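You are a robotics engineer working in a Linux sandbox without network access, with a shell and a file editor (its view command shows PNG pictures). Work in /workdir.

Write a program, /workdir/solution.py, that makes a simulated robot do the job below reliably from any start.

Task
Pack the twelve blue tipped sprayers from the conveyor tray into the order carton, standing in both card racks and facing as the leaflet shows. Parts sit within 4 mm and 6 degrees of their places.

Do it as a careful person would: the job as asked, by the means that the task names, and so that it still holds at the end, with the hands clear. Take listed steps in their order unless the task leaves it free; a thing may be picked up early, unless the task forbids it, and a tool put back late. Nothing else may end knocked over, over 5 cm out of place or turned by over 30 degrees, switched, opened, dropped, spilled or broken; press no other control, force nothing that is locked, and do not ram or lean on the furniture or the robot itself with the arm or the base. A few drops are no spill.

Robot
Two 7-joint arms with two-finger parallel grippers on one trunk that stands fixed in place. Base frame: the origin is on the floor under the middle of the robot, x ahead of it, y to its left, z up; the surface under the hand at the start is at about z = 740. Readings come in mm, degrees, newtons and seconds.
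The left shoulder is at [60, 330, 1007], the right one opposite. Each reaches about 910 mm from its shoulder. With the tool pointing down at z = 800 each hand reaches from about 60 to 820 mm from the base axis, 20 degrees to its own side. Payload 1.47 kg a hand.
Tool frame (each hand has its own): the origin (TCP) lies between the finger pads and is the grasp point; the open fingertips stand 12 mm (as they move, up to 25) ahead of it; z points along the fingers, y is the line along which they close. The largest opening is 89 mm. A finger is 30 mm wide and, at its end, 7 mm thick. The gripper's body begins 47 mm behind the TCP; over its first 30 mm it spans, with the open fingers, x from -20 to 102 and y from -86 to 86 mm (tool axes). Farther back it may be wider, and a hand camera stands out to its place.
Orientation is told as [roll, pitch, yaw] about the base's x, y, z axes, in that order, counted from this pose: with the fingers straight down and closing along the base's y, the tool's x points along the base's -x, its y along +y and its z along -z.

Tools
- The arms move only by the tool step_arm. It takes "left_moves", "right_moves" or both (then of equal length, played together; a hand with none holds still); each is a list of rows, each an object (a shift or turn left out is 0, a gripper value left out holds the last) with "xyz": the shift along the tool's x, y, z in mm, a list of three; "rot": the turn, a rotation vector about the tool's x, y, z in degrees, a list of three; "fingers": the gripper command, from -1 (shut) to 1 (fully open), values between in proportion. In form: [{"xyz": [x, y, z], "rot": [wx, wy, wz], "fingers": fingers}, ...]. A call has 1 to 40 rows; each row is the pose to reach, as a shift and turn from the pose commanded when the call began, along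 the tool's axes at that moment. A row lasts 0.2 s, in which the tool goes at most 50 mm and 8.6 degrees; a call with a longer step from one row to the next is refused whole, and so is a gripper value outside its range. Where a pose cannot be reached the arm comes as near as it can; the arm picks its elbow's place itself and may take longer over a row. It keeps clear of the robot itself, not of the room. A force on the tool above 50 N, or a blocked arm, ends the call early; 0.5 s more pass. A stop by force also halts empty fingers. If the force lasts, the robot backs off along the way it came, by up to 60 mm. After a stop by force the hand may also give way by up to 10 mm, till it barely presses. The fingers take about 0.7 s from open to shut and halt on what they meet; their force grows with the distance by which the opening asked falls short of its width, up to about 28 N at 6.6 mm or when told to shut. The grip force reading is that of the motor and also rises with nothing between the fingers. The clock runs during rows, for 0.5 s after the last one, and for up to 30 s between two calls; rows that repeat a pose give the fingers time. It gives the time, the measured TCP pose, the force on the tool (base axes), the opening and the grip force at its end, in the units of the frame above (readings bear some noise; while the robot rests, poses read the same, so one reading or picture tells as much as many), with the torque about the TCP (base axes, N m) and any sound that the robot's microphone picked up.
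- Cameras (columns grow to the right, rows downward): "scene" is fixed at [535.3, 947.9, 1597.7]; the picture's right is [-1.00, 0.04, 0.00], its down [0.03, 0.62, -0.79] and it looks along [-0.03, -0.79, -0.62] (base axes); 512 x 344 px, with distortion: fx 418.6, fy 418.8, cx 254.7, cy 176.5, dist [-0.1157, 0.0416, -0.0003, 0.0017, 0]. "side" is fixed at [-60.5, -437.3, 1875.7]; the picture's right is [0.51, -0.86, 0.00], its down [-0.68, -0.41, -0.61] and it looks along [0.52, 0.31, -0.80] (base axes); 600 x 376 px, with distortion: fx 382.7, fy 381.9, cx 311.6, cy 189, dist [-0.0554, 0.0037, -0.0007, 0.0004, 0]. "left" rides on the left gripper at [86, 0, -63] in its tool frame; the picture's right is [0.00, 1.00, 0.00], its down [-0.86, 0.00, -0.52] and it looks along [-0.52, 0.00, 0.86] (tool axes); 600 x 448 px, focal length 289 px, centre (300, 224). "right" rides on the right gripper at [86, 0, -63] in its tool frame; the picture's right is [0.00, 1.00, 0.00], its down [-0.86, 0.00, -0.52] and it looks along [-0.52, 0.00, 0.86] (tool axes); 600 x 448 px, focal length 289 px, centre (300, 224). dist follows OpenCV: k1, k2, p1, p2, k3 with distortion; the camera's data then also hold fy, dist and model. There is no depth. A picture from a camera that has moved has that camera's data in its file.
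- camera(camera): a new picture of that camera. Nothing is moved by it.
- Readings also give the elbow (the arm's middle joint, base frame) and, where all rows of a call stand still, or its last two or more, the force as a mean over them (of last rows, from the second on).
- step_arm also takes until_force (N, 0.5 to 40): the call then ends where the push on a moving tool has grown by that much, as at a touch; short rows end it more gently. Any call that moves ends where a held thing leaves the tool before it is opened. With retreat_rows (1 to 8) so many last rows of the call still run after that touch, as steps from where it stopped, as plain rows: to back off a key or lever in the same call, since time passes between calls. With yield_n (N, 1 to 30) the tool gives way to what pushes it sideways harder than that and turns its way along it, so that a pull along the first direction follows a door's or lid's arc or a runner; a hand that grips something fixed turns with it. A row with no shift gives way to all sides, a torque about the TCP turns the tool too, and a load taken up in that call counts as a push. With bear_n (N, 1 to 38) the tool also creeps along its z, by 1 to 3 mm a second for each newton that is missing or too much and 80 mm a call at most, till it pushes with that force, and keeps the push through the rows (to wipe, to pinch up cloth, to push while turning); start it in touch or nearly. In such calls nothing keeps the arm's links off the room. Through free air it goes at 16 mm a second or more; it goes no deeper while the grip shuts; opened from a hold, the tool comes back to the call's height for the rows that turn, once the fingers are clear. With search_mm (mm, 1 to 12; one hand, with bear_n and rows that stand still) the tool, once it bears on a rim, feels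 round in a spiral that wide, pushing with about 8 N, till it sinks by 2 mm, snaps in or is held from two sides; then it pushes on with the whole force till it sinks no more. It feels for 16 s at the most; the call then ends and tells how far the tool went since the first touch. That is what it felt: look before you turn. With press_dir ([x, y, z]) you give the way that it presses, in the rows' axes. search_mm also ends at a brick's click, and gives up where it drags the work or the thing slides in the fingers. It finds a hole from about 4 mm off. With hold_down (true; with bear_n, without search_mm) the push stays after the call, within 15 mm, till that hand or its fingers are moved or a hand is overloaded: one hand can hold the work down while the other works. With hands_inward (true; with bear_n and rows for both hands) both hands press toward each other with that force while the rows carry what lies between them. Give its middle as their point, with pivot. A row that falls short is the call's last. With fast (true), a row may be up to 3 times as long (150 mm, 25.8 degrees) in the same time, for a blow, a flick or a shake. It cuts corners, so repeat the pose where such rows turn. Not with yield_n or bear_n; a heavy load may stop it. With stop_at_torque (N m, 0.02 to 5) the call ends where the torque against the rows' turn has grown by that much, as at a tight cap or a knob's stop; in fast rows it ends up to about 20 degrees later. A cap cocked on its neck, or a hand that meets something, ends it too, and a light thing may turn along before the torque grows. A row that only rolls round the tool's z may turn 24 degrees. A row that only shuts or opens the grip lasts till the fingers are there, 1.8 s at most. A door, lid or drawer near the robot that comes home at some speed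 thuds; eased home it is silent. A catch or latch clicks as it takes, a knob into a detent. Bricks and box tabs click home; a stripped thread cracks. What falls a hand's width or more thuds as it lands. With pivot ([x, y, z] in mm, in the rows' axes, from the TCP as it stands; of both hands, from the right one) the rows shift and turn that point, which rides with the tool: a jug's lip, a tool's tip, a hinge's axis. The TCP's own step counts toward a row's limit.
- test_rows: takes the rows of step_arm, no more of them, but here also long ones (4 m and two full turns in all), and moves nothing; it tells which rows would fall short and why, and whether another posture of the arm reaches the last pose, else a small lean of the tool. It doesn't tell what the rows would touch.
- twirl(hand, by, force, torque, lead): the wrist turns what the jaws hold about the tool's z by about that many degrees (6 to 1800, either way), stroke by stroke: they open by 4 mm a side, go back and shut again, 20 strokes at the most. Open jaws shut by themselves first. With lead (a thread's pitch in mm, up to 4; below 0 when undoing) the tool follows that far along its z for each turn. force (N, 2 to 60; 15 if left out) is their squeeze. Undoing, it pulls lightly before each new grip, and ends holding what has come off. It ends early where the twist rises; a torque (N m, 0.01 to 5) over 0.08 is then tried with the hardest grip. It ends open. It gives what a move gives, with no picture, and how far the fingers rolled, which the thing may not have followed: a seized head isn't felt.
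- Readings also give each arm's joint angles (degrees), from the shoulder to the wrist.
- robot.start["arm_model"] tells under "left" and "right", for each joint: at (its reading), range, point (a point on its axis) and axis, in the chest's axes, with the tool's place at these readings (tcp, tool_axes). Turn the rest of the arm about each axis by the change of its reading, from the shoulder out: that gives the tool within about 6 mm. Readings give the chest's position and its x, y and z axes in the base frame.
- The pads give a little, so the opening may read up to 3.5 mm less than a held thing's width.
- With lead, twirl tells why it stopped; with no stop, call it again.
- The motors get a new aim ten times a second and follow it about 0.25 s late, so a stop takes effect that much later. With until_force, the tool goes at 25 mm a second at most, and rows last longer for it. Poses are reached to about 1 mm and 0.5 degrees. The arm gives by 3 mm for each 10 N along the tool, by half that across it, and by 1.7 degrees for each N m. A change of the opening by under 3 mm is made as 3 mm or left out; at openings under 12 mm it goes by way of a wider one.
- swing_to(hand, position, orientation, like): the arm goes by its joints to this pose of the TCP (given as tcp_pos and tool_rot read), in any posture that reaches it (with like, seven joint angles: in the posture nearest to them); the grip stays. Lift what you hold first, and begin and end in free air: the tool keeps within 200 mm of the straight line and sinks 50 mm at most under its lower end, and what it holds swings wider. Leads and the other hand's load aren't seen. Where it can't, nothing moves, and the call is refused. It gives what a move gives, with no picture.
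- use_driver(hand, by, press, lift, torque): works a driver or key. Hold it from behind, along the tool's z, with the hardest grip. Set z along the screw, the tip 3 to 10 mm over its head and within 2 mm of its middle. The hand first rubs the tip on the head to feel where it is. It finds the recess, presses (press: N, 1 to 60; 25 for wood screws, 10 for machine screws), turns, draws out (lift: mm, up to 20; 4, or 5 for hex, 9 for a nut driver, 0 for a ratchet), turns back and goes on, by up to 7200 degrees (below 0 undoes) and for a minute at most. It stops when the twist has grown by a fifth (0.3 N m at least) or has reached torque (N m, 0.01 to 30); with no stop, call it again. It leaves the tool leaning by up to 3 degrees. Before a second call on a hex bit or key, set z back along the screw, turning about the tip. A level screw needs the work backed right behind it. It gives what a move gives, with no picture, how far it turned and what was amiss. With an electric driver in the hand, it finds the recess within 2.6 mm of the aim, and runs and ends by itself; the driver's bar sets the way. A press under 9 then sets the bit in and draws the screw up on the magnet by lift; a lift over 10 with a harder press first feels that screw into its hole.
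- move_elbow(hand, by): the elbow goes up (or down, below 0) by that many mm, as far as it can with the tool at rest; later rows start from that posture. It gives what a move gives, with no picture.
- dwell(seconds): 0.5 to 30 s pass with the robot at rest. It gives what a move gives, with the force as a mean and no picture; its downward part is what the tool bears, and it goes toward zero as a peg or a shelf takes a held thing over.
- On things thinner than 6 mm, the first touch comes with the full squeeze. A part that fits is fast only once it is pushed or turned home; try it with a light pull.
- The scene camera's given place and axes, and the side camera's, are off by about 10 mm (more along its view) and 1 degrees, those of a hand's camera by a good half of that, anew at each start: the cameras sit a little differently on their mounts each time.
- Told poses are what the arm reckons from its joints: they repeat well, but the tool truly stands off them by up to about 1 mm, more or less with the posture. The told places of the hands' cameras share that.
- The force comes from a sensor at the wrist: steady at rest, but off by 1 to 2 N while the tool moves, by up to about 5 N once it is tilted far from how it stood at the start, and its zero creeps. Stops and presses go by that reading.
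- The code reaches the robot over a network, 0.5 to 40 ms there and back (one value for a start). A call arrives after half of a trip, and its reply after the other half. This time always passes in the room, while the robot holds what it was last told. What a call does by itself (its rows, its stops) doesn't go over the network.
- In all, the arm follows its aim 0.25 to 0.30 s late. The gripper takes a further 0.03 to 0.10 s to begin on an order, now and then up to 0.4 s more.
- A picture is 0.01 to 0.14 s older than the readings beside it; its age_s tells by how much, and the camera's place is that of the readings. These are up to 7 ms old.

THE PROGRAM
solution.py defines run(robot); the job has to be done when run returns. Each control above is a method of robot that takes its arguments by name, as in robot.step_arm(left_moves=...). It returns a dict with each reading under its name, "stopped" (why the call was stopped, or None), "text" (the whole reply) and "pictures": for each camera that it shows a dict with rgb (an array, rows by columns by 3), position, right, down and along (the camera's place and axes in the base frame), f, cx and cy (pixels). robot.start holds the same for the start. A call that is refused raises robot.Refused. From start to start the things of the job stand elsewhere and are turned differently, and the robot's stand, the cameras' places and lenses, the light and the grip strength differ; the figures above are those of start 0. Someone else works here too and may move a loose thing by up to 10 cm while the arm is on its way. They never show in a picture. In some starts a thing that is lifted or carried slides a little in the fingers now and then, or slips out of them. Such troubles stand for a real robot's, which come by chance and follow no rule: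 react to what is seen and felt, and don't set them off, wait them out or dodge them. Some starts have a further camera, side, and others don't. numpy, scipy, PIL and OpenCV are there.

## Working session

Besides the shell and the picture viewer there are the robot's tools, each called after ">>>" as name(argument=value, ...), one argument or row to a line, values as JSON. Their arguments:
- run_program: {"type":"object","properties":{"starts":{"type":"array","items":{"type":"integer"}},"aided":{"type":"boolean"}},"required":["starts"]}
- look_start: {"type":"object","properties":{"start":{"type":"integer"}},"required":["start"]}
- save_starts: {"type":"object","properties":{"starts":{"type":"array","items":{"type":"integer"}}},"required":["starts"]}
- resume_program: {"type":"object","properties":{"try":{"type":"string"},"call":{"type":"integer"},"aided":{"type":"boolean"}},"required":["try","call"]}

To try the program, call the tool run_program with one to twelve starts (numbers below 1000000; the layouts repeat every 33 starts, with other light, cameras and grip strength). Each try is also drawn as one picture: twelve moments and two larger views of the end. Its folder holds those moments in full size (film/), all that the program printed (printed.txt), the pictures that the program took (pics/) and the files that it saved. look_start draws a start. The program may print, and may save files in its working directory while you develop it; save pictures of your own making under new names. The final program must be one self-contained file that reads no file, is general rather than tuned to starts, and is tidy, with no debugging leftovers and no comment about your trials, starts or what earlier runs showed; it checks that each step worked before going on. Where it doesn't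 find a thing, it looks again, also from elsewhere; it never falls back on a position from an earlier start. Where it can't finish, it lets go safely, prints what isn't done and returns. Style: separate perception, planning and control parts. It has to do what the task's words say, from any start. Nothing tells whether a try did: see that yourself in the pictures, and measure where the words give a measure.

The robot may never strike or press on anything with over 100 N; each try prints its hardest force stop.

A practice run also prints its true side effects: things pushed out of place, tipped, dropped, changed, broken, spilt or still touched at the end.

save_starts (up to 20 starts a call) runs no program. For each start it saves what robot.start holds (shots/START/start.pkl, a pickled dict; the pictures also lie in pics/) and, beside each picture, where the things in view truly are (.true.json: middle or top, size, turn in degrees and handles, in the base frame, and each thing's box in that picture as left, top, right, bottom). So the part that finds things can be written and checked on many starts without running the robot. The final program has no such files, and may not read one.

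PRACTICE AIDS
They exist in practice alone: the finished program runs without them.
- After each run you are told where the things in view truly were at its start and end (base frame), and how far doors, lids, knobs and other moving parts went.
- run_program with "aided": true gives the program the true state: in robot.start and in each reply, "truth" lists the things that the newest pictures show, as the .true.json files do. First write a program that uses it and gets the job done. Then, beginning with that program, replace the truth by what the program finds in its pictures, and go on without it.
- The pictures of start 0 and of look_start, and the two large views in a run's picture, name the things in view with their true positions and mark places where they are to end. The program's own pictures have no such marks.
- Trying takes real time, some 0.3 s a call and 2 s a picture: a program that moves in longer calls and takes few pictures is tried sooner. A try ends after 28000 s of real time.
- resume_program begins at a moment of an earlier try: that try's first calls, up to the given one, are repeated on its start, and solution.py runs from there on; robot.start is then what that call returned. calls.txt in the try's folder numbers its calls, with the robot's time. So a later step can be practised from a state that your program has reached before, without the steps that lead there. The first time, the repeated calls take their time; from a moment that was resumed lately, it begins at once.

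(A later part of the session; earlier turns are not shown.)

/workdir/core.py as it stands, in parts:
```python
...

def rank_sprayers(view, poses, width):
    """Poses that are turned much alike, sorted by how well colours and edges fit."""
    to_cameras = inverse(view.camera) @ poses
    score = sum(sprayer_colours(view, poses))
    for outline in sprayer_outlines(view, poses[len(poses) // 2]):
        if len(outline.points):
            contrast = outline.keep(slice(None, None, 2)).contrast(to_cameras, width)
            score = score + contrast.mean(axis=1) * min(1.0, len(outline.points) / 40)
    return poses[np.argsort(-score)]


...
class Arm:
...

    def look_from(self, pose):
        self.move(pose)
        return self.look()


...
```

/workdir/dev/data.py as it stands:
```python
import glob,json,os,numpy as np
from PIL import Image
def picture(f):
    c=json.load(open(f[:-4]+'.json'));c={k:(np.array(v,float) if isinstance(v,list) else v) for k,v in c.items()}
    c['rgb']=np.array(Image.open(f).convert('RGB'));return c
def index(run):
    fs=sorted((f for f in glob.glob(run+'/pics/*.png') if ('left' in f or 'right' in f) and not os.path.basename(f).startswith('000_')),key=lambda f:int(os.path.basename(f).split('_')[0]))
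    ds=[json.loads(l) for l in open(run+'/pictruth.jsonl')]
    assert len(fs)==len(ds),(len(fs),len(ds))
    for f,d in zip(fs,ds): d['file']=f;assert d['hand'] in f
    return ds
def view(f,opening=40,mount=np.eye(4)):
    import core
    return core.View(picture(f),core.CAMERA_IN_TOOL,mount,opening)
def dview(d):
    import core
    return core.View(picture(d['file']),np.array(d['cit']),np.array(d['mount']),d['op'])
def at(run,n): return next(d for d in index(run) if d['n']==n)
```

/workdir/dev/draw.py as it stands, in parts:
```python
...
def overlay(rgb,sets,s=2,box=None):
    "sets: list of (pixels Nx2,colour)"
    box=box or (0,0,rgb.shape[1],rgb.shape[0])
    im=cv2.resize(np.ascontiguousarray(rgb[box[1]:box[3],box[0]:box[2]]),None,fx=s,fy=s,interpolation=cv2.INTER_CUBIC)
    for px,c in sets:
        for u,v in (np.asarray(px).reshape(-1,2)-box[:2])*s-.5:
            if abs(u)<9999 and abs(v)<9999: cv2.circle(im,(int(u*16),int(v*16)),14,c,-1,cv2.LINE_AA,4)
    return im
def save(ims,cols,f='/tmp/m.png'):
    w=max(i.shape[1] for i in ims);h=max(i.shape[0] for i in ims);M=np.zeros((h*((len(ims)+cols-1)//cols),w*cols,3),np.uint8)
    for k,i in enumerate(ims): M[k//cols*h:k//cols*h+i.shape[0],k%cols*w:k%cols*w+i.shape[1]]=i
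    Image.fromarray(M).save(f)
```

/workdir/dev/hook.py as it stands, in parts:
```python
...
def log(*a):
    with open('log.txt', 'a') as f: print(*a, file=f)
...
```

```bash
cd /workdir; cat > dev/short.py <<'EOF'
import sys,re
# short.py log from to : compact view
a,b=(int(sys.argv[2]),int(sys.argv[3])) if len(sys.argv)>3 else (0,10**9)
n=0
for l in open(sys.argv[1]+'/log.txt'):
    m=re.match(r'(\d+) ',l)
    if m: n=int(m.group(1))
    if a<=n<=b and ' PIC ' not in l:
        l=re.sub(r' q \[[^\]]*\]','',l) if '-q' not in sys.argv else l
        l=l.replace(', ',' ').replace('look_from','lf').replace('_sprayer','_s')
        print(l.rstrip()[:int(next((x[2:] for x in sys.argv if x.startswith('-w')),230))])
EOF
python dev/short.py runs/014_start3 20 190
```

```text
    > spot_carton 0.2s [585.0 -100.0 746.0 | 0.0 0.0 0.0] 0.71
21 t32 r move<lf<find_carton 6 [585.9 -151.5 1035.7] [-0.1 25.2 -90.4] F [-0.9 -0.3 -0.3] op 88.8
    > fit_carton 0.0s [585.6 -99.5 746.0 | -0.0 0.0 0.3][('right flap' [585.0 -203.0 890.0]) ('left flap' [585.0 3.0 890.0])]
23 t34 r move<lf<find_loose_racks 11 [565.8 -474.3 1097.2] [0.4 25.0 -119.6] F [0.1 -0.3 -0.5] op 88.8
    > find_racks 0.1s [624.0 -287.1 814.0 | 0.0 -0.0 -8.0] err [-0.   0.9 -0. ] yaw 0.0 tilt 0.0/0; [583.2 -581.9 814.0 | 0.0 -0.0 43.6] err [ 1.2  0.1 -0. ] yaw 0.6 tilt 0.0/0
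25 t37 r move<take_rack<pack_racks 8 [622.9 -287.1 973.5] [0.0 -0.1 -98.1] F [0.1 0.0 0.1] op 40.3
    > find_racks 0.1s [624.4 -287.0 814.0 | -0.0 0.0 -8.0] err [0.4 1.  0. ] yaw -0.0 tilt 0.0/0
27 t38 r move<take_rack<pack_racks 6 [623.9 -286.6 909.0] [0.0 -0.1 -98.1] F [0.0 -0.1 -0.1] op 40.3
    > find_racks 0.1s [624.6 -287.4 814.0 | -0.0 0.0 -8.0] err [0.6 0.6 0. ] yaw 0.0 tilt 0.0/0
29 t42 r feel<take_rack<pack_racks 12 [625.1 -287.4 863.9] [0.0 -0.1 -98.1] F [0.0 0.1 0.0] op 40.3
    > find_racks 0.1s [624.7 -287.3 814.0 | -0.0 0.0 -8.0] err [0.7 0.7 0. ] yaw 0.0 tilt 0.0/0
31 t43 r grip<take_rack<pack_racks 1 [625.2 -287.7 864.1] [-0.1 0.1 -97.8] F [0.1 0.1 0.0] op 4.0
32 t44 r move<take_rack<pack_racks 5 [625.3 -287.9 904.3] [-0.2 0.1 -97.8] F [0.0 0.0 -0.7] op 4.0
33 t46 r move<rise<lower_rack 8 [624.6 -287.7 1049.8] [-0.2 0.1 -97.8] F [-0.1 0.1 -0.7] op 4.0
34 t49 r move<lower_rack<pack_racks 8 [585.9 -130.8 1049.0] [-0.1 -0.1 -89.8] F [0.0 -0.1 -0.7] op 4.0
35 t50 r move<lower_rack<pack_racks 3 [585.9 -130.9 1031.7] [0.2 0.1 -89.8] F [0.1 0.0 -0.7] op 4.0
    > fit_held_rack 0.0s [586.6 -130.9 981.8 | -0.7 -0.1 0.5] err [ 0.7  0.  -0.2] yaw 0.5 tilt 0.7/0 vs expected [0.5 -0.8 -0.0 | -0.8 0.2 0.3]
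37 t51 r move<lower_rack<pack_racks 3 [584.7 -131.5 1025.8] [0.2 1.0 -89.7] F [-0.1 -0.1 -0.6] op 4.0
38 t52 r move<lower_rack<pack_racks 3 [585.9 -130.7 1027.0] [0.2 0.7 -90.0] F [0.1 0.1 -0.7] op 4.0
39 t53 r move<lower_rack<pack_racks 3 [584.9 -131.1 1025.4] [0.2 0.7 -90.0] F [0.0 0.0 -0.6] op 4.0
40 t56 r feel<lower_rack<pack_racks 11 [585.1 -130.8 1000.0] [0.2 0.7 -90.0] F [-0.4 0.0 -0.7] op 4.0
41 t62 r feel<lower_rack<pack_racks 25 [584.5 -130.0 886.0] [0.2 0.7 -90.0] F [-0.1 0.2 -0.5] op 4.0
42 t66 r feel<lower_rack<pack_racks 18 [584.9 -51.7 886.0] [-0.1 1.1 -90.0] F [0.1 -0.1 -0.4] op 4.0
43 t67 r feel<lower_rack<pack_racks 3 [584.6 -50.5 886.0] [0.2 0.7 -90.1] F [0.0 0.1 -0.6] op 4.0
    > fit_held_rack 0.0s [585.2 -50.2 836.0 | 0.1 -0.1 0.3] err [ 0.2 -0.2 -0. ] yaw 0.3 tilt 0.2/1 vs expected [-0.0 -0.1 -0.1 | 0.3 -0.1 0.1]
45 t69 r feel<lower_rack<pack_racks 7 [584.6 -50.5 877.5] [0.2 0.7 -90.0] F [0.0 0.1 -0.5] op 4.0
46 t71 r feel<lower_rack<pack_racks 7 [584.7 -50.7 870.2] [0.1 0.6 -90.0] F [-0.2 0.3 1.5] op 4.0
47 t72 r grip<lower_rack<pack_racks 1 [584.7 -50.8 869.2] [0.1 0.6 -90.0] F [0.0 0.2 0.1] op 24.0
48 t74 r move<lower_rack<pack_racks 6 [585.3 -51.4 914.0] [0.1 0.6 -90.0] F [-0.1 0.1 -0.1] op 24.0
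49 t75 r move<rise<lower_rack 6 [584.9 -51.5 1040.2] [0.1 0.6 -90.0] F [-0.1 0.1 -0.1] op 24.0
50 t77 r move<lf<racks_in_carton 6 [565.1 -149.6 1056.2] [0.1 24.9 -89.9] F [-1.0 -0.2 -0.1] op 24.0
    > find_racks 0.1s [584.9 -49.4 820.0 | 0.0 -0.0 0.2] err [-0.1  0.6  0. ] yaw 0.2 tilt 0.0/0
52 t79 r go_home<pack_racks 0 [439.8 -470.3 1100.1] [0.4 25.0 -89.7] F [-0.7 -0.2 -0.5] op 24.0
54 t81 r move<lf<find_loose_racks 6 [564.2 -474.2 1096.1] [-0.1 25.1 -120.1] F [-0.1 -0.2 -0.4] op 24.0
    > find_racks 0.1s [583.0 -582.0 814.0 | 0.0 0.0 43.6] err [1. 0. 0.] yaw 0.6 tilt 0.0/0
56 t85 r move<take_rack<pack_racks 16 [582.6 -582.0 973.6] [0.1 -0.1 133.5] F [-0.1 0.2 0.0] op 40.0
    > find_racks 0.1s [582.4 -581.5 814.0 | 0.0 -0.0 43.7] err [ 0.4  0.5 -0. ] yaw 0.7 tilt 0.0/0
58 t87 r move<take_rack<pack_racks 6 [582.1 -582.6 909.3] [0.1 -0.1 133.5] F [-0.1 0.2 0.1] op 40.0
    > find_racks 0.1s [582.4 -582.0 814.0 | 0.0 -0.0 43.7] err [0.4 0.  0. ] yaw 0.7 tilt 0.0/0
60 t90 r feel<take_rack<pack_racks 12 [582.8 -581.9 863.4] [0.1 -0.1 133.5] F [0.1 0.1 0.1] op 40.0
    > find_racks 0.1s [582.2 -582.1 814.0 | 0.0 -0.0 43.7] err [ 0.2 -0.1 -0. ] yaw 0.7 tilt 0.0/0
62 t91 r grip<take_rack<pack_racks 1 [582.8 -581.9 863.4] [0.0 -0.1 134.0] F [0.2 0.0 -0.1] op 4.0
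63 t93 r move<take_rack<pack_racks 5 [582.3 -582.1 903.4] [0.1 -0.1 134.0] F [-0.1 0.3 -0.7] op 4.0
64 t95 r move<rise<lower_rack 8 [581.4 -581.1 1050.1] [0.0 0.1 134.0] F [0.0 0.1 -0.6] op 4.0
65 t99 r move<lower_rack<pack_racks 17 [587.6 -145.2 1048.7] [-0.1 0.0 90.1] F [0.1 0.1 -0.7] op 4.0
66 t100 r move<lower_rack<pack_racks 3 [585.7 -145.3 1032.6] [-0.1 0.0 90.1] F [-0.1 0.2 -0.6] op 4.0
    > fit_held_rack 0.0s [586.2 -144.8 983.0 | 0.6 -0.2 0.4] err [0.2 0.3 0. ] yaw 0.4 tilt 0.6/0 vs expected [-0.6 0.7 0.6 | 0.6 -0.2 0.3]
68 t101 r move<lower_rack<pack_racks 3 [585.9 -145.0 1025.7] [0.3 0.3 90.1] F [0.0 0.2 -0.9] op 4.0
69 t103 r move<lower_rack<pack_racks 3 [587.2 -145.2 1025.4] [0.1 0.7 90.1] F [-0.1 0.1 -0.8] op 4.0
70 t104 r move<lower_rack<pack_racks 3 [586.6 -146.1 1025.2] [0.1 0.7 90.1] F [-0.1 0.1 -0.7] op 4.0
71 t106 r feel<lower_rack<pack_racks 11 [586.3 -144.7 999.2] [0.1 0.7 90.1] F [0.0 0.2 -0.6] op 4.0
72 t108 r feel<lower_rack<pack_racks 3 [586.2 -148.4 998.8] [0.4 0.3 90.1] F [0.0 0.2 -0.7] op 4.0
73 t113 r feel<lower_rack<pack_racks 25 [586.5 -148.1 885.8] [0.3 0.6 89.7] F [-0.2 0.5 -0.7] op 4.0
    > fit_held_rack 0.0s [586.4 -148.2 836.1 | -0.2 0.2 0.0] err [0.4 0.8 0.1] yaw 0.0 tilt 0.3/1 vs expected [-0.0 0.1 -0.0 | -0.2 0.1 0.1]
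75 t115 r feel<lower_rack<pack_racks 7 [586.3 -148.5 877.4] [0.2 0.6 89.8] F [-0.1 0.0 -0.7] op 4.0
76 t117 r feel<lower_rack<pack_racks 7 [586.8 -149.4 869.5] [-0.1 0.2 90.0] F [-0.3 0.1 0.3] op 4.0 stopped in row 6 (right hand): the force on the tool changed by as much as was asked; the commanded pose now lies on the row's lin
77 t118 r grip<lower_rack<pack_racks 1 [586.8 -149.4 869.5] [-0.1 0.2 90.0] F [-0.2 0.1 0.2] op 24.0
78 t120 r move<lower_rack<pack_racks 5 [586.7 -149.4 914.4] [-0.1 0.2 90.0] F [-0.1 0.1 -0.2] op 24.0
79 t121 r move<rise<lower_rack 6 [587.1 -149.2 1040.2] [-0.1 0.2 90.1] F [0.0 0.1 -0.2] op 24.0
80 t127 r move<lf<racks_in_carton 25 [565.1 -150.7 1055.6] [-0.1 25.1 -90.2] F [-0.9 -0.1 -0.3] op 24.0
    > find_racks 0.1s [585.3 -49.8 820.0 | 0.0 -0.0 0.1] err [0.3 1.2 0. ] yaw 0.1 tilt 0.0/0; [587.8 -149.1 820.0 | -0.0 -0.0 0.3] err [0.8 0.9 0. ] yaw 0.3 tilt 0.0/0
82 t129 r go_home<pack_racks 0 [439.6 -470.4 1100.2] [0.3 25.1 -89.9] F [-1.1 -0.3 -0.4] op 24.0
84 t133 l move<lf<calibrate 15 [564.5 -49.0 1066.2] [0.0 24.9 89.9] F [-0.3 0.2 -0.1] op 88.8
86 t135 l move<lf<calibrate 8 [488.6 -31.0 1029.9] [0.0 31.9 135.0] F [0.1 0.1 0.1] op 88.8
88 t138 l move<lf<calibrate 9 [524.3 -99.9 1060.8] [0.2 12.0 179.9] F [0.0 0.1 0.3] op 88.8
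90 t140 l move<lf<calibrate 7 [463.8 -158.8 1065.8] [0.2 25.1 -144.7] F [0.3 0.2 0.6] op 88.8
92 t142 l move<lf<calibrate 9 [497.9 -11.6 1016.2] [-0.2 24.9 160.0] F [0.2 0.2 0.2] op 88.8
94 t145 l move<lf<calibrate 13 [584.3 -79.1 1043.0] [0.2 10.2 75.2] F [0.0 0.0 -0.1] op 88.8
    > find_mount 0.9s [2.2 -4.6 -9.9 | -0.4 0.4 0.1][-0.41 0.43 0.11]
96 t149 l go_home 0 [440.6 449.3 1100.0] [0.0 24.7 90.0] F [-0.1 0.1 -0.2] op 88.8
98 t153 l move<lf<find_in_tray 8 [575.1 272.2 1097.0] [-0.1 25.2 89.9] F [-0.2 0.2 -0.4] op 88.8
    > find_upright_ss 2.0s 12
        [685.7 297.7 850.0 | -0.0 -0.0 -92.7] err [ 1.3  0.7 -0. ] yaw 0.3 tilt 0.0/0
        [685.6 210.0 850.0 | -0.0 0.0 -94.0] err [1. 0. 0.] yaw 0.0 tilt 0.0/0
        [464.9 297.8 850.0 | 0.0 0.0 -94.0] err [ 0.3  0.9 -0. ] yaw -0.0 tilt 0.0/0
        [630.7 297.9 850.0 | 0.0 0.0 -90.7] err [ 0.6  0.9 -0. ] yaw 0.3 tilt 0.0/0
        [519.9 297.9 850.0 | -0.0 0.0 -87.2] err [ 0.3  0.9 -0. ] yaw -0.2 tilt 0.0/0
        [630.4 210.0 850.0 | -0.0 -0.0 -92.1] err [ 0.1 -0.   0. ] yaw -0.1 tilt 0.0/0
        [519.9 210.1 850.0 | -0.0 -0.0 -88.1] err [0.2 0.1 0. ] yaw -0.1 tilt 0.0/0
        [464.8 123.0 850.0 | 0.0 -0.0 -87.0] err [0.2 0.  0. ] yaw 0.0 tilt 0.0/0
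        [685.4 122.7 850.0 | -0.0 -0.0 -86.2] err [-0.1 -0.2  0. ] yaw -0.2 tilt 0.0/0
        [519.8 122.9 850.0 | -0.0 -0.0 -89.2] err [-0.1 -0.1  0. ] yaw -0.2 tilt 0.0/0
        [575.1 210.1 850.0 | 0.0 -0.0 -89.7] err [0.1 0.1 0. ] yaw 0.3 tilt 0.0/0
        [575.0 122.8 850.0 | 0.0 -0.0 -90.8] err [-0.1 -0.2  0. ] yaw 0.2 tilt 0.0/0
100 t157 l move<lf<look_at_s 8 [464.4 130.0 993.9] [0.1 25.0 93.0] F [-0.1 0.2 -0.3] op 88.8
    > fit_upright_s 0.1s [465.7 123.4 850.0 | 0.0 -0.0 -87.1] q 0.95 err [1.1 0.4 0. ] yaw -0.1 tilt 0.0/0
102 t159 l move<grip_s<pack_s 5 [464.4 146.9 943.8] [0.0 25.1 93.0] F [-0.1 0.1 -0.1] op 40.3
103 t160 l move<grip_s<pack_s 3 [464.6 142.6 932.5] [0.0 25.0 93.0] F [-0.2 0.2 0.0] op 40.3
104 t161 l move<grip_s<pack_s 3 [464.9 141.6 932.4] [0.0 25.1 92.9] F [-0.3 0.2 -0.1] op 40.3
105 t163 l feel<grip_s<pack_s 9 [465.3 130.1 907.9] [0.0 25.0 92.9] F [-0.2 0.2 0.0] op 40.3
106 t164 l grip<grip_s<pack_s 1 [465.3 130.1 908.0] [0.0 25.1 92.9] F [-0.1 0.3 0.1] op 28.0
    > fit_held_s 0.1s [466.6 124.5 849.9 | -0.0 1.1 -87.0] q 0.80 err [ 1.   1.5 -0.2] yaw 0.0 tilt 1.1/0 vs expected [-1.8 -0.4 -0.1 | 0.0 1.2 0.1]
108 t167 l move<draw_out<pack_s 9 [466.0 129.8 984.2] [0.2 25.7 93.0] F [-0.2 0.0 -0.5] op 28.0
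109 t168 l move<draw_out<pack_s 5 [465.6 129.9 1055.4] [-0.3 26.6 92.8] F [-0.3 0.2 -0.4] op 28.0
110 t172 l move<lf<bring_over 13 [451.0 -41.6 1054.5] [0.0 26.2 179.9] F [0.1 0.3 -0.1] op 28.0
    > fit_held_s 0.1s [457.9 -41.4 996.7 | -0.1 0.5 0.1] q 0.81 err [-1.1  0.7 -0.4] yaw 0.1 tilt 0.5/1 vs expected [-0.4 -0.0 0.0 | -0.0 0.4 0.1]
    > refit_rack 0.0s [585.5 -50.4 820.0 | 0.0 -0.0 -0.0] err [ 0.5  0.6 -0. ] yaw -0.0 tilt 0.0/0
112 t173 l move<bring_over<put 5 [496.6 -41.7 1019.4] [0.1 26.7 179.9] F [0.1 0.4 0.0] op 28.0
113 t177 l feel<thread_tube<put 16 [496.1 -41.6 953.9] [0.1 26.6 179.9] F [0.3 0.3 0.0] op 28.0
    > fit_held_s 0.1s [504.0 -41.2 896.2 | -0.1 -0.2 0.0] q 0.83 err [-0.   0.8 -0.7] yaw 0.0 tilt 0.2/2 vs expected [0.1 0.0 -0.1 | 0.0 -0.2 -0.1]
115 t178 l move<thread_tube<put 3 [496.4 -42.1 948.7] [-0.4 26.4 179.7] F [0.2 0.2 0.0] op 28.0
116 t180 l move<thread_tube<put 3 [496.3 -41.9 948.5] [0.1 26.7 179.9] F [0.3 0.3 -0.2] op 28.0
117 t182 l feel<thread_tube<put 12 [496.9 -41.9 923.4] [0.4 26.2 -179.9] F [0.1 0.3 -0.1] op 28.0
118 t185 l feel<set_down<put 10 [496.1 -42.0 886.7] [0.0 26.6 179.9] F [0.1 0.2 -0.1] op 28.0
    > fit_held_s 0.1s [504.0 -41.6 828.6 | -0.1 -0.0 0.1] q 0.81 err [-0.   0.4 -0.4] yaw 0.1 tilt 0.1/2 vs expected [-0.1 -0.0 0.1 | 0.0 0.1 0.1]
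120 t186 l move<set_down<put 4 [497.4 -41.8 880.4] [0.0 26.6 179.9] F [0.2 0.1 0.1] op 28.0
121 t188 l move<set_down<put 3 [496.5 -42.1 881.5] [0.0 26.6 179.9] F [0.2 0.3 0.0] op 28.0
122 t189 l move<set_down<put 3 [495.9 -41.4 880.4] [0.0 26.6 179.4] F [0.2 0.3 0.0] op 28.0
123 t191 l feel<set_down<put 7 [496.5 -42.4 874.1] [0.0 26.6 179.9] F [0.1 0.3 0.3] op 28.0 stopped in row 6 (left hand): the force on the tool changed by as much as was asked; the commanded pose now lies on the row's line as far 
124 t192 l grip<set_down<put 1 [496.5 -42.4 874.1] [0.0 26.6 179.9] F [0.3 0.3 0.1] op 33.9
125 t194 l move<set_down<put 7 [485.0 -42.4 896.6] [0.0 26.6 179.9] F [0.1 0.3 0.1] op 33.9
126 t195 l move<rise<go_home 6 [485.0 -42.2 1040.0] [0.0 26.6 179.9] F [0.2 0.3 0.1] op 33.9
127 t200 l go_home<pack_s 0 [440.1 450.4 1100.1] [-0.1 24.7 90.1] F [-0.3 0.2 -0.4] op 33.9
129 t204 r move<pack_s 14 [497.2 -41.9 1033.7] [0.0 24.9 -180.0] F [1.3 -0.1 -0.1] op 40.0
130 t205 r move<lf<look_at_s 4 [495.4 -42.4 958.9] [0.0 25.1 179.9] F [1.3 -0.1 0.1] op 40.0
    > fit_s_in_hole 0.1s [505.2 -42.4 816.0 | 0.0 0.0 0.2] q 0.95 err [ 0.2 -0.4  0. ] yaw 0.2 tilt 0.0/0
132 t207 r move<grip_s<pack_s 5 [481.4 -42.8 911.3] [0.0 25.1 -179.7] F [1.2 -0.1 -0.1] op 40.0
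133 t208 r move<grip_s<pack_s 3 [487.1 -42.2 897.9] [0.0 25.0 -179.7] F [1.4 -0.1 0.0] op 40.0
134 t209 r move<grip_s<pack_s 3 [487.0 -42.2 897.9] [0.0 25.0 -179.7] F [1.2 -0.2 -0.1] op 40.0
135 t210 r move<grip_s<pack_s 3 [486.1 -42.7 898.7] [0.0 25.0 -179.7] F [1.4 0.0 0.0] op 40.0
136 t213 r feel<grip_s<pack_s 9 [498.2 -42.5 873.9] [0.0 25.0 -179.7] F [1.2 -0.3 0.0] op 40.0
137 t214 r grip<grip_s<pack_s 1 [498.2 -42.6 873.9] [0.0 25.0 -179.7] F [1.1 -0.3 0.0] op 28.0
    > fit_held_s 0.1s [504.5 -42.2 815.8 | -0.1 1.0 -0.0] q 0.77 err [-0.5 -0.2 -1.4] yaw -0.0 tilt 1.0/0 vs expected [-1.9 -0.5 -0.1 | -0.0 1.0 -0.2]
139 t216 r move<draw_out<pack_s 9 [497.7 -42.4 950.4] [-0.1 26.1 179.8] F [1.2 -0.2 -0.3] op 28.0
140 t218 r move<draw_out<pack_s 7 [496.9 -41.6 1054.9] [-0.1 26.0 -179.8] F [1.3 -0.2 -0.3] op 28.0
141 t222 r move<lf<bring_over 14 [714.6 -109.0 1054.0] [0.6 25.9 -89.5] F [-1.0 -0.2 -0.7] op 28.0
    > fit_held_s 0.1s [715.7 -102.0 996.0 | -0.6 0.2 90.1] q 0.76 err [ 0.7 -0.  -1.1] yaw 0.1 tilt 0.6/1 vs expected [-0.0 -0.1 -0.2 | -0.0 0.1 0.1]
    > refit_rack 0.0s None
143 t223 r move<lf<bring_over 3 [695.7 -124.5 1055.3] [-0.1 26.1 -89.8] F [-1.0 -0.2 -0.4] op 28.0
    > fit_held_s 0.1s [696.2 -117.6 997.4 | 0.1 0.1 90.0] q 0.74 err [ 0.2 -0.6 -0.6] yaw 0.0 tilt 0.1/1 vs expected [-0.1 0.0 -0.0 | -0.0 0.0 -0.0]
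    > refit_rack 0.0s [586.3 -50.7 820.0 | 0.0 -0.0 0.0] err [0.3 0.3 0. ] yaw 0.0 tilt 0.0/0
145 t225 r move<bring_over<put 6 [716.9 -65.0 1020.9] [-0.1 26.1 -89.8] F [-1.1 -0.3 -0.6] op 28.0
146 t228 r feel<thread_tube<put 16 [716.8 -64.5 954.1] [-0.1 26.1 -89.8] F [-1.1 -0.4 -0.5] op 28.0
    > fit_held_s 0.1s [717.2 -57.1 896.3 | 0.1 -0.4 90.3] q 0.74 err [ 0.1 -0.1 -0.7] yaw 0.3 tilt 0.4/1 vs expected [0.5 -0.1 0.1 | 0.0 -0.5 0.3]
148 t230 r move<thread_tube<put 3 [716.8 -65.2 948.3] [0.0 25.6 -90.2] F [-1.0 -0.3 -0.4] op 28.0
149 t233 r feel<thread_tube<put 12 [717.2 -64.8 923.9] [0.0 25.6 -90.2] F [-0.9 -0.1 -0.4] op 28.0
150 t235 r feel<set_down<put 10 [716.2 -64.2 885.6] [0.0 25.6 -90.2] F [-1.1 -0.2 -0.4] op 28.0
    > fit_held_s 0.1s [717.0 -57.3 828.1 | -0.1 0.2 90.0] q 0.76 err [ 1.  -0.3 -1. ] yaw 0.0 tilt 0.3/1 vs expected [-0.2 -0.1 0.0 | 0.0 0.2 0.1]
152 t237 r move<set_down<put 3 [716.8 -65.2 881.7] [-0.2 26.0 -90.3] F [-1.0 -0.3 -0.5] op 28.0
153 t238 r move<set_down<put 3 [716.7 -64.7 880.7] [0.1 25.6 -90.1] F [-1.0 -0.3 -0.5] op 28.0
154 t240 r feel<set_down<put 7 [716.3 -65.0 873.9] [-0.2 26.0 -90.3] F [-1.1 -0.6 -0.1] op 28.0 stopped in row 6 (right hand): the force on the tool changed by as much as was asked; the commanded pose now lies on the row's line as
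155 t240 r grip<set_down<put 1 [716.3 -64.8 874.7] [-0.1 26.0 -90.2] F [-3.1 -0.2 1.1] op 31.7
156 t242 r move<set_down<put 7 [716.2 -75.3 896.8] [-0.2 26.0 -90.2] F [-2.4 -0.2 0.0] op 31.7
157 t244 r move<lf<look_at_s 4 [717.4 -65.5 959.1] [-0.2 24.8 -90.3] F [-0.9 -0.4 -0.3] op 32.0
    > fit_s_in_hole 0.1s [717.4 -56.9 816.0 | -0.0 0.0 89.8] q 0.98 err [0.4 0.1 0. ] yaw -0.2 tilt 0.0/0
159 t245 r move<rise<go_home 5 [702.4 -72.0 1039.5] [-0.2 24.8 -90.3] F [-1.1 -0.3 -0.1] op 32.0
160 t247 r go_home<pack_s 0 [439.6 -470.6 1099.3] [0.2 25.0 -90.0] F [-1.0 -0.3 -0.4] op 32.0
162 t250 l move<lf<look_at_s 7 [465.1 304.5 993.1] [0.1 25.0 85.8] F [-0.3 0.4 -0.3] op 33.9
    > fit_upright_s 0.1s [465.5 297.5 850.0 | 0.0 0.0 -94.0] q 0.97 err [0.9 0.6 0. ] yaw -0.0 tilt 0.0/0
164 t252 l move<grip_s<pack_s 5 [467.2 322.1 944.2] [0.0 24.9 86.2] F [-0.3 0.3 -0.3] op 40.0
165 t253 l move<grip_s<pack_s 3 [467.0 315.3 932.6] [-0.1 24.9 85.8] F [-0.4 0.3 -0.3] op 40.0
166 t254 l move<grip_s<pack_s 3 [467.0 315.4 932.7] [-0.1 24.9 85.7] F [-0.7 -0.2 -0.3] op 40.0
167 t255 l move<grip_s<pack_s 3 [466.3 316.5 932.7] [0.3 25.2 86.5] F [-0.4 0.3 -0.3] op 40.0
168 t258 l feel<grip_s<pack_s 9 [466.1 304.9 907.5] [-0.1 24.9 85.8] F [-0.4 0.4 -0.3] op 40.0
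169 t259 l grip<grip_s<pack_s 1 [466.1 304.8 907.5] [-0.1 24.9 85.8] F [-0.4 0.3 -0.3] op 28.0
    > fit_held_s 0.1s [466.7 298.4 850.1 | 0.1 1.3 -94.0] q 0.81 err [ 1.2  1.4 -1. ] yaw -0.0 tilt 1.3/0 vs expected [-1.1 -0.3 0.5 | 0.0 1.3 0.1]
171 t261 l move<draw_out<pack_s 8 [466.3 304.7 983.1] [-0.2 26.4 85.7] F [-0.4 0.4 -0.6] op 28.0
172 t263 l move<draw_out<pack_s 5 [466.2 304.5 1054.7] [-0.2 26.4 85.7] F [-0.3 0.3 -0.4] op 28.0
173 t266 l move<lf<bring_over 14 [452.3 -42.0 1053.4] [-0.2 26.0 180.0] F [0.0 0.3 -0.1] op 28.0
    > fit_held_s 0.1s [460.0 -41.4 996.4 | 0.1 0.6 0.4] q 0.80 err [-1.   0.7 -0.7] yaw 0.4 tilt 0.6/1 vs expected [-0.3 -0.1 0.1 | 0.0 0.3 0.2]
    > refit_rack 0.0s [587.2 -50.4 820.0 | 0.0 -0.0 -0.0] err [ 0.2  0.6 -0. ] yaw -0.0 tilt 0.0/0
175 t268 l move<bring_over<put 5 [497.7 -42.4 1019.2] [0.0 26.7 179.6] F [-0.1 0.4 -0.1] op 28.0
176 t271 l feel<thread_tube<put 16 [497.0 -41.9 953.6] [0.1 26.7 179.6] F [0.2 0.3 0.1] op 28.0
    > fit_held_s 0.1s [505.4 -41.6 894.0 | -0.1 0.9 -0.1] q 0.78 err [ 0.4  0.4 -0.1] yaw -0.1 tilt 0.9/0 vs expected [-0.4 -0.0 -2.5 | 0.0 1.0 -0.0]
178 t273 l move<thread_tube<put 3 [497.4 -42.0 949.7] [0.2 27.4 -179.8] F [0.1 0.3 -0.1] op 28.0
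179 t274 l move<thread_tube<put 3 [497.3 -41.9 949.6] [-0.1 27.8 179.5] F [0.1 0.4 -0.1] op 28.0
180 t277 l feel<thread_tube<put 12 [496.7 -41.8 925.8] [0.2 27.3 179.7] F [0.2 0.3 -0.1] op 28.0
181 t280 l feel<set_down<put 11 [497.1 -41.7 887.0] [-0.1 27.7 179.6] F [0.1 0.3 0.0] op 28.0
    > fit_held_s 0.1s [506.3 -41.2 828.0 | 0.1 -0.2 0.0] q 0.79 err [0.3 0.8 0. ] yaw 0.0 tilt 0.2/1 vs expected [0.0 -0.0 0.1 | 0.0 -0.0 0.1]
183 t281 l move<set_down<put 3 [497.3 -42.0 882.6] [-0.1 27.7 179.6] F [0.1 0.3 0.0] op 28.0
184 t283 l feel<set_down<put 8 [496.6 -42.1 876.0] [0.2 27.3 179.8] F [0.1 0.3 0.6] op 28.0 stopped in row 7 (left hand): the force on the tool changed by as much as was asked; the commanded pose now lies on the row's line as far 
185 t284 l grip<set_down<put 1 [496.6 -42.1 876.0] [0.2 27.3 179.7] F [0.2 0.4 0.3] op 33.9
186 t286 l move<set_down<put 7 [485.1 -42.2 897.8] [0.2 27.3 179.8] F [0.1 0.3 0.0] op 33.9
187 t287 l move<rise<go_home 6 [485.4 -41.8 1040.3] [0.2 27.3 179.7] F [0.2 0.4 0.1] op 33.9
188 t291 l go_home<pack_s 0 [440.1 450.2 1100.3] [-0.1 24.9 90.0] F [-0.2 0.2 -0.3] op 33.9
190 t296 r move<pack_s 14 [498.2 -42.5 1033.4] [-0.1 24.8 180.0] F [1.1 -0.1 0.0] op 40.0
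```

```bash
cd /workdir; python dev/short.py runs/014_start3 190 720 -w200 | grep -E "TROUBLE|stopped|fit_s_in_hole|None|END" | cut -c1-175 | sed 's/stopped in row/STOP/; s/ (.* hand): the force.*//' | head -90; python dev/short.py runs/014_start3 690 720 -w260
```

```text
    > fit_s_in_hole 0.1s [506.0 -42.0 816.0 | -0.0 -0.0 -0.2] q 0.95 err [ 1.  1. -0.] yaw -0.2 tilt 0.0/0
    > refit_rack 0.0s None
    > refit_rack 0.0s None
212 t327 r feel<set_down<put 11 [718.5 -165.6 898.2] [-0.1 31.1 -90.2] F [-1.4 -0.3 -0.6] op 28.0 STOP 10
217 t332 r feel<set_down<put 7 [718.3 -166.3 888.1] [-0.2 31.1 -90.2] F [-3.3 -1.1 0.3] op 28.0 STOP 3
221 t336 r feel<set_down<put 7 [718.4 -163.1 887.3] [-0.1 31.1 -89.9] F [-4.2 -1.7 -0.3] op 28.0 STOP 4
225 t342 r feel<set_down<put 7 [717.7 -164.6 883.4] [-0.1 31.0 -89.9] F [-1.5 -0.3 -0.4] op 28.0 STOP 6
227 t345 r feel<set_down<put 8 [717.2 -166.1 881.2] [-0.1 31.1 -89.9] F [-1.4 -0.3 0.3] op 28.0 STOP 8
    > fit_s_in_hole 0.1s [717.6 -155.9 816.0 | -0.0 0.0 90.4] q 0.97 err [0.5 0.1 0. ] yaw 0.4 tilt 0.0/0
259 t391 l feel<set_down<put 7 [500.0 -42.6 877.8] [0.0 26.6 179.9] F [0.0 0.6 0.8] op 28.0 STOP 5
263 t396 l feel<set_down<put 7 [501.2 -41.6 880.7] [0.1 26.6 179.4] F [-2.7 0.4 0.0] op 28.0 STOP 2
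267 t400 l feel<set_down<put 7 [501.4 -39.4 880.7] [-0.1 26.6 179.8] F [-2.4 -0.4 -0.8] op 28.0 STOP 3
271 t405 l feel<set_down<put 8 [498.6 -39.8 877.9] [0.0 26.4 179.7] F [0.2 0.3 0.2] op 28.0 STOP 5
274 t409 l feel<set_down<put 7 [498.5 -41.3 874.2] [0.0 26.4 -179.8] F [0.2 0.4 0.0] op 28.0 STOP 6
    > fit_s_in_hole 0.1s [506.5 -41.0 816.0 | -0.0 0.0 0.4] q 1.00 err [0.5 0.  0. ] yaw 0.4 tilt 0.0/0
    > refit_rack 0.0s None
308 t461 r feel<set_down<put 8 [670.7 -65.2 877.1] [-0.1 25.6 -89.8] F [-1.1 -0.4 -0.5] op 28.0 STOP 5
312 t466 r feel<set_down<put 7 [670.8 -63.7 878.3] [-0.1 25.6 -89.9] F [-1.4 -0.1 0.4] op 28.0 STOP 4
316 t471 r feel<set_down<put 7 [669.1 -65.2 877.1] [-0.1 25.6 -89.9] F [-1.3 -0.9 -0.4] op 28.0 STOP 6
320 t476 r feel<set_down<put 7 [669.2 -66.4 874.7] [0.0 25.6 -90.4] F [-1.1 -0.3 0.4] op 28.0 STOP 7
    > fit_s_in_hole 0.1s [669.9 -58.2 816.0 | -0.0 0.0 89.8] q 0.94 err [ 0.9 -0.2  0. ] yaw -0.2 tilt 0.0/0
    > refit_rack 0.0s None
353 t524 l feel<set_down<put 7 [497.5 -41.7 876.5] [0.1 26.7 -179.7] F [0.2 0.5 0.2] op 28.0 STOP 4
357 t528 l feel<set_down<put 8 [499.6 -41.3 877.2] [0.2 26.8 -180.0] F [0.1 0.5 0.5] op 28.0 STOP 5
361 t533 l feel<set_down<put 7 [499.4 -40.4 877.1] [0.2 26.8 -180.0] F [0.5 0.4 1.0] op 28.0 STOP 5
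364 t537 l feel<set_down<put 7 [497.4 -40.9 873.9] [0.3 26.9 -179.8] F [0.4 0.4 0.7] op 28.0 STOP 6
    > fit_s_in_hole 0.1s [507.0 -41.0 816.0 | 0.0 0.0 0.2] q 0.95 err [-0.  0.  0.] yaw 0.2 tilt 0.0/0
    > refit_rack 0.0s None
396 t588 r feel<set_down<put 7 [669.3 -162.3 873.8] [0.1 26.1 -89.3] F [-1.1 -0.1 0.0] op 28.0 STOP 7
    > fit_s_in_hole 0.1s [670.0 -154.5 816.0 | -0.0 -0.0 90.7] q 0.96 err [0.9 0.5 0. ] yaw 0.7 tilt 0.0/0
    > refit_rack 0.0s None
424 t626 l feel<thread_tube<put 12 [499.1 -41.4 933.7] [-0.1 26.8 179.7] F [0.0 0.6 0.2] op 28.0 STOP 8
431 t634 l feel<thread_tube<put 12 [499.3 -41.4 934.7] [0.5 26.8 179.7] F [0.1 0.4 0.1] op 28.0 STOP 8
438 t643 l feel<thread_tube<put 12 [503.3 -41.6 936.0] [-0.1 26.8 179.7] F [0.2 0.4 0.9] op 28.0 STOP 7
445 t651 l feel<thread_tube<put 12 [499.0 -37.8 933.7] [-0.1 26.7 -179.7] F [-0.3 0.4 -0.1] op 28.0 STOP 8
457 t667 l feel<set_down<put 8 [495.5 -41.3 874.3] [-0.1 26.7 179.7] F [0.2 0.5 0.7] op 28.0 STOP 7
    > fit_s_in_hole 0.1s [504.5 -41.0 816.0 | -0.0 0.0 -0.0] q 0.97 err [ 0.5  0.  -0. ] yaw -0.0 tilt 0.0/0
    > refit_rack 0.0s None
489 t718 r feel<set_down<put 8 [621.9 -63.0 876.6] [0.3 25.4 -89.6] F [-1.2 -0.2 -0.3] op 28.0 STOP 5
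493 t723 r feel<set_down<put 8 [621.9 -60.9 877.4] [0.3 25.4 -89.6] F [-1.1 0.0 0.2] op 28.0 STOP 5
497 t727 r feel<set_down<put 7 [619.8 -62.4 877.3] [0.3 25.4 -89.6] F [-0.9 0.0 0.3] op 28.0 STOP 4
500 t732 r feel<set_down<put 7 [620.0 -64.7 873.5] [0.3 25.4 -90.1] F [-0.9 -0.2 -0.1] op 28.0 STOP 7
    > fit_s_in_hole 0.2s [622.4 -57.9 816.4 | -3.8 -0.2 90.3] q 0.99 err [4.3 0.1 0.4] yaw 0.3 tilt 3.8/0
519 t756 r feel<set_down<settle 8 [621.6 -64.0 876.9] [-0.3 26.0 -90.0] F [-1.2 -1.0 -0.1] op 28.0 STOP 5
523 t760 r feel<set_down<settle 7 [621.9 -63.3 877.4] [-0.3 26.0 -90.0] F [-1.3 -0.7 -0.1] op 28.0 STOP 5
526 t764 r feel<set_down<settle 7 [620.0 -63.0 877.7] [0.2 26.2 -90.0] F [-1.4 -0.4 0.4] op 28.0 STOP 5
    > fit_s_in_hole 0.2s [621.1 -56.9 815.8 | -3.5 0.5 90.8] q 0.96 err [ 4.   0.1 -0.3] yaw 0.8 tilt 3.6/0
548 t792 r feel<set_down<settle 7 [621.5 -64.0 874.8] [-0.1 25.5 -89.5] F [-1.4 -0.2 -0.5] op 28.0 STOP 5
552 t797 r feel<set_down<settle 7 [621.5 -61.6 875.9] [0.4 25.8 -89.8] F [-1.1 0.0 0.1] op 28.0 STOP 4
556 t802 r feel<set_down<settle 7 [620.0 -62.9 875.9] [0.1 26.3 -89.9] F [-1.0 -0.3 0.1] op 28.0 STOP 5
560 t808 r feel<set_down<settle 8 [620.1 -64.5 872.3] [0.0 25.6 -90.0] F [-1.1 0.1 0.3] op 28.0 STOP 8
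    > fit_s_in_hole 0.2s [622.7 -56.3 816.0 | -3.8 -1.3 90.6] q 0.98 err [4.6 0.7 0.1] yaw 0.6 tilt 4.1/0
    > refit_rack 0.0s None
594 t856 l feel<set_down<put 7 [495.6 -42.0 877.4] [0.0 27.0 -180.0] F [-0.4 1.1 1.2] op 28.0 STOP 4
598 t861 l feel<set_down<put 8 [497.3 -40.9 877.3] [0.0 27.0 -179.5] F [-0.6 1.0 0.8] op 28.0 STOP 6
602 t865 l feel<set_down<put 7 [496.2 -39.5 877.6] [0.1 26.9 -180.0] F [-0.6 0.6 0.7] op 28.0 STOP 4
606 t870 l feel<set_down<put 8 [494.5 -39.3 877.4] [0.1 26.9 -179.9] F [-0.4 0.4 0.3] op 28.0 STOP 4
610 t876 l feel<set_down<put 7 [492.6 -40.6 874.0] [0.0 26.9 -179.9] F [-0.2 1.0 0.8] op 28.0 STOP 7
    > fit_s_in_hole 0.1s [501.6 -40.1 816.0 | 0.0 0.0 0.0] q 0.97 err [0.6 0.9 0. ] yaw 0.0 tilt 0.0/0
    > refit_rack 0.0s None
642 t925 r feel<set_down<put 7 [620.7 -161.7 877.4] [0.0 25.4 -89.1] F [-1.3 -0.6 -0.5] op 28.0 STOP 5
646 t930 r feel<set_down<put 8 [620.5 -159.4 878.4] [0.0 25.4 -89.1] F [-1.2 -0.2 0.0] op 28.0 STOP 5
650 t935 r feel<set_down<put 7 [618.3 -160.7 878.7] [0.0 25.4 -89.1] F [-1.2 -0.3 -0.2] op 28.0 STOP 4
654 t940 r feel<set_down<put 7 [617.6 -162.1 878.5] [0.0 25.4 -89.1] F [-1.6 -0.5 0.2] op 28.0 STOP 4
658 t945 r feel<set_down<put 8 [620.7 -163.2 874.4] [-0.1 25.4 -89.1] F [-1.4 -0.4 -0.1] op 28.0 STOP 8
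    > fit_s_in_hole 0.1s [621.5 -155.4 816.0 | -0.0 0.0 91.1] q 0.97 err [0.3 0.6 0. ] yaw 0.1 tilt 0.0/0
    > refit_rack 0.0s None
692 t992 l feel<set_down<put 8 [553.1 -131.9 873.5] [-0.2 25.9 90.7] F [-0.8 1.4 -0.1] op 28.0 STOP 8
    > fit_s_in_hole 0.2s [555.4 -140.5 816.0 | 0.0 0.0 -89.0] q 0.96 err [0.6 0.5 0. ] yaw 0.0 tilt 0.0/0
701 t1003 l feel<grip_s<settle 9 [555.2 -125.7 893.7] [0.4 25.0 91.0] F [-1.2 1.1 0.2] op 33.6 STOP 4
TROUBLE Trouble the fingers do not get around a sprayer ['grip_s' 'settle' 'pack_s']
END calls 702 pics 123 cpu 20
690 t989 l move<set_down<put 3 [553.2 -132.3 880.5] [0.3 26.2 90.4] F [-0.6 1.0 -0.4] op 28.0
691 t990 l move<set_down<put 3 [552.5 -131.5 880.6] [0.3 26.2 90.4] F [-0.7 0.9 -0.4] op 28.0
692 t992 l feel<set_down<put 8 [553.1 -131.9 873.5] [-0.2 25.9 90.7] F [-0.8 1.4 -0.1] op 28.0 stopped in row 8 (left hand): the force on the tool changed by as much as was asked; the commanded pose now lies on the row's line as far along as th
693 t993 l grip<set_down<put 1 [553.1 -131.9 873.5] [-0.2 25.9 90.7] F [-0.6 0.9 -0.1] op 33.9
694 t995 l move<set_down<put 7 [552.4 -120.8 896.4] [-0.2 25.9 90.7] F [-0.6 1.0 -0.2] op 33.9
695 t996 l move<lf<look_at_s 4 [552.5 -132.8 958.5] [-0.2 25.1 90.7] F [-0.7 0.8 -0.2] op 33.9
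    > fit_s_in_hole 0.2s [555.4 -140.5 816.0 | 0.0 0.0 -89.0] q 0.96 err [0.6 0.5 0. ] yaw 0.0 tilt 0.0/0
697 t998 l move<grip_s<settle 5 [555.2 -116.5 909.7] [0.4 25.0 91.0] F [-0.5 0.9 -0.3] op 33.9
698 t999 l move<grip_s<settle 3 [554.9 -122.8 899.1] [-0.1 24.7 90.8] F [-0.6 0.9 -0.1] op 33.9
699 t1000 l move<grip_s<settle 3 [555.0 -121.1 898.2] [-0.3 25.1 91.2] F [-1.0 1.1 -0.1] op 33.6
700 t1002 l move<grip_s<settle 3 [555.4 -122.4 898.5] [0.4 24.9 91.0] F [-0.9 0.8 -0.1] op 33.6
701 t1003 l feel<grip_s<settle 9 [555.2 -125.7 893.7] [0.4 25.0 91.0] F [-1.2 1.1 0.2] op 33.6 stopped in row 4 (left hand): the force on the tool changed by as much as was asked; the commanded pose now lies on the row's line as far along as th
702 t1004 l move<grip_s<settle 3 [555.0 -121.7 898.0] [-0.3 25.1 90.7] F [-1.0 1.0 -0.4] op 33.6
TROUBLE Trouble the fingers do not get around a sprayer ['grip_s' 'settle' 'pack_s']
END calls 702 pics 123 cpu 20
```

```bash
cd /workdir; grep -m1 "stopped in row" runs/014_start3/log.txt | cut -c1-500; cat > dev/t_show.py <<'EOF'
import sys; sys.path[:0]=['.','dev']
from core import *; from data import *; import draw
D={d['n']:d for d in index(sys.argv[1])}
ims=[]
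for n in sys.argv[4:]:
    im=draw.overlay(picture(D[int(n)]['file'])['rgb'],[],float(sys.argv[3]));cv2.putText(im,n,(5,20),0,.7,(255,255,0),2);ims.append(im)
draw.save(ims,int(sys.argv[2]))
EOF
python - <<'EOF'
import sys; sys.path[:0]=['.','dev']
from data import *
print([d['n'] for d in index('runs/014_start3') if 'bring_over' in d['tag']])
EOF
python dev/t_show.py runs/014_start3 3 1.05 111 142 144 147 151 158
```

```text
76 t117 r feel<lower_rack<pack_racks 7 [586.8, -149.4, 869.5] [-0.1, 0.2, 90.0] F [-0.3, 0.1, 0.3] op 4.0 q [26, 22, -8, 104, 4, 54, 107] stopped in row 6 (right hand): the force on the tool changed by as much as was asked; the commanded pose now lies on the row's line, as far along as t
[111, 142, 144, 174, 201, 203, 205, 246, 293, 295, 340, 342, 381, 383, 416, 418, 476, 478, 580, 582, 628, 630, 678, 680]
```

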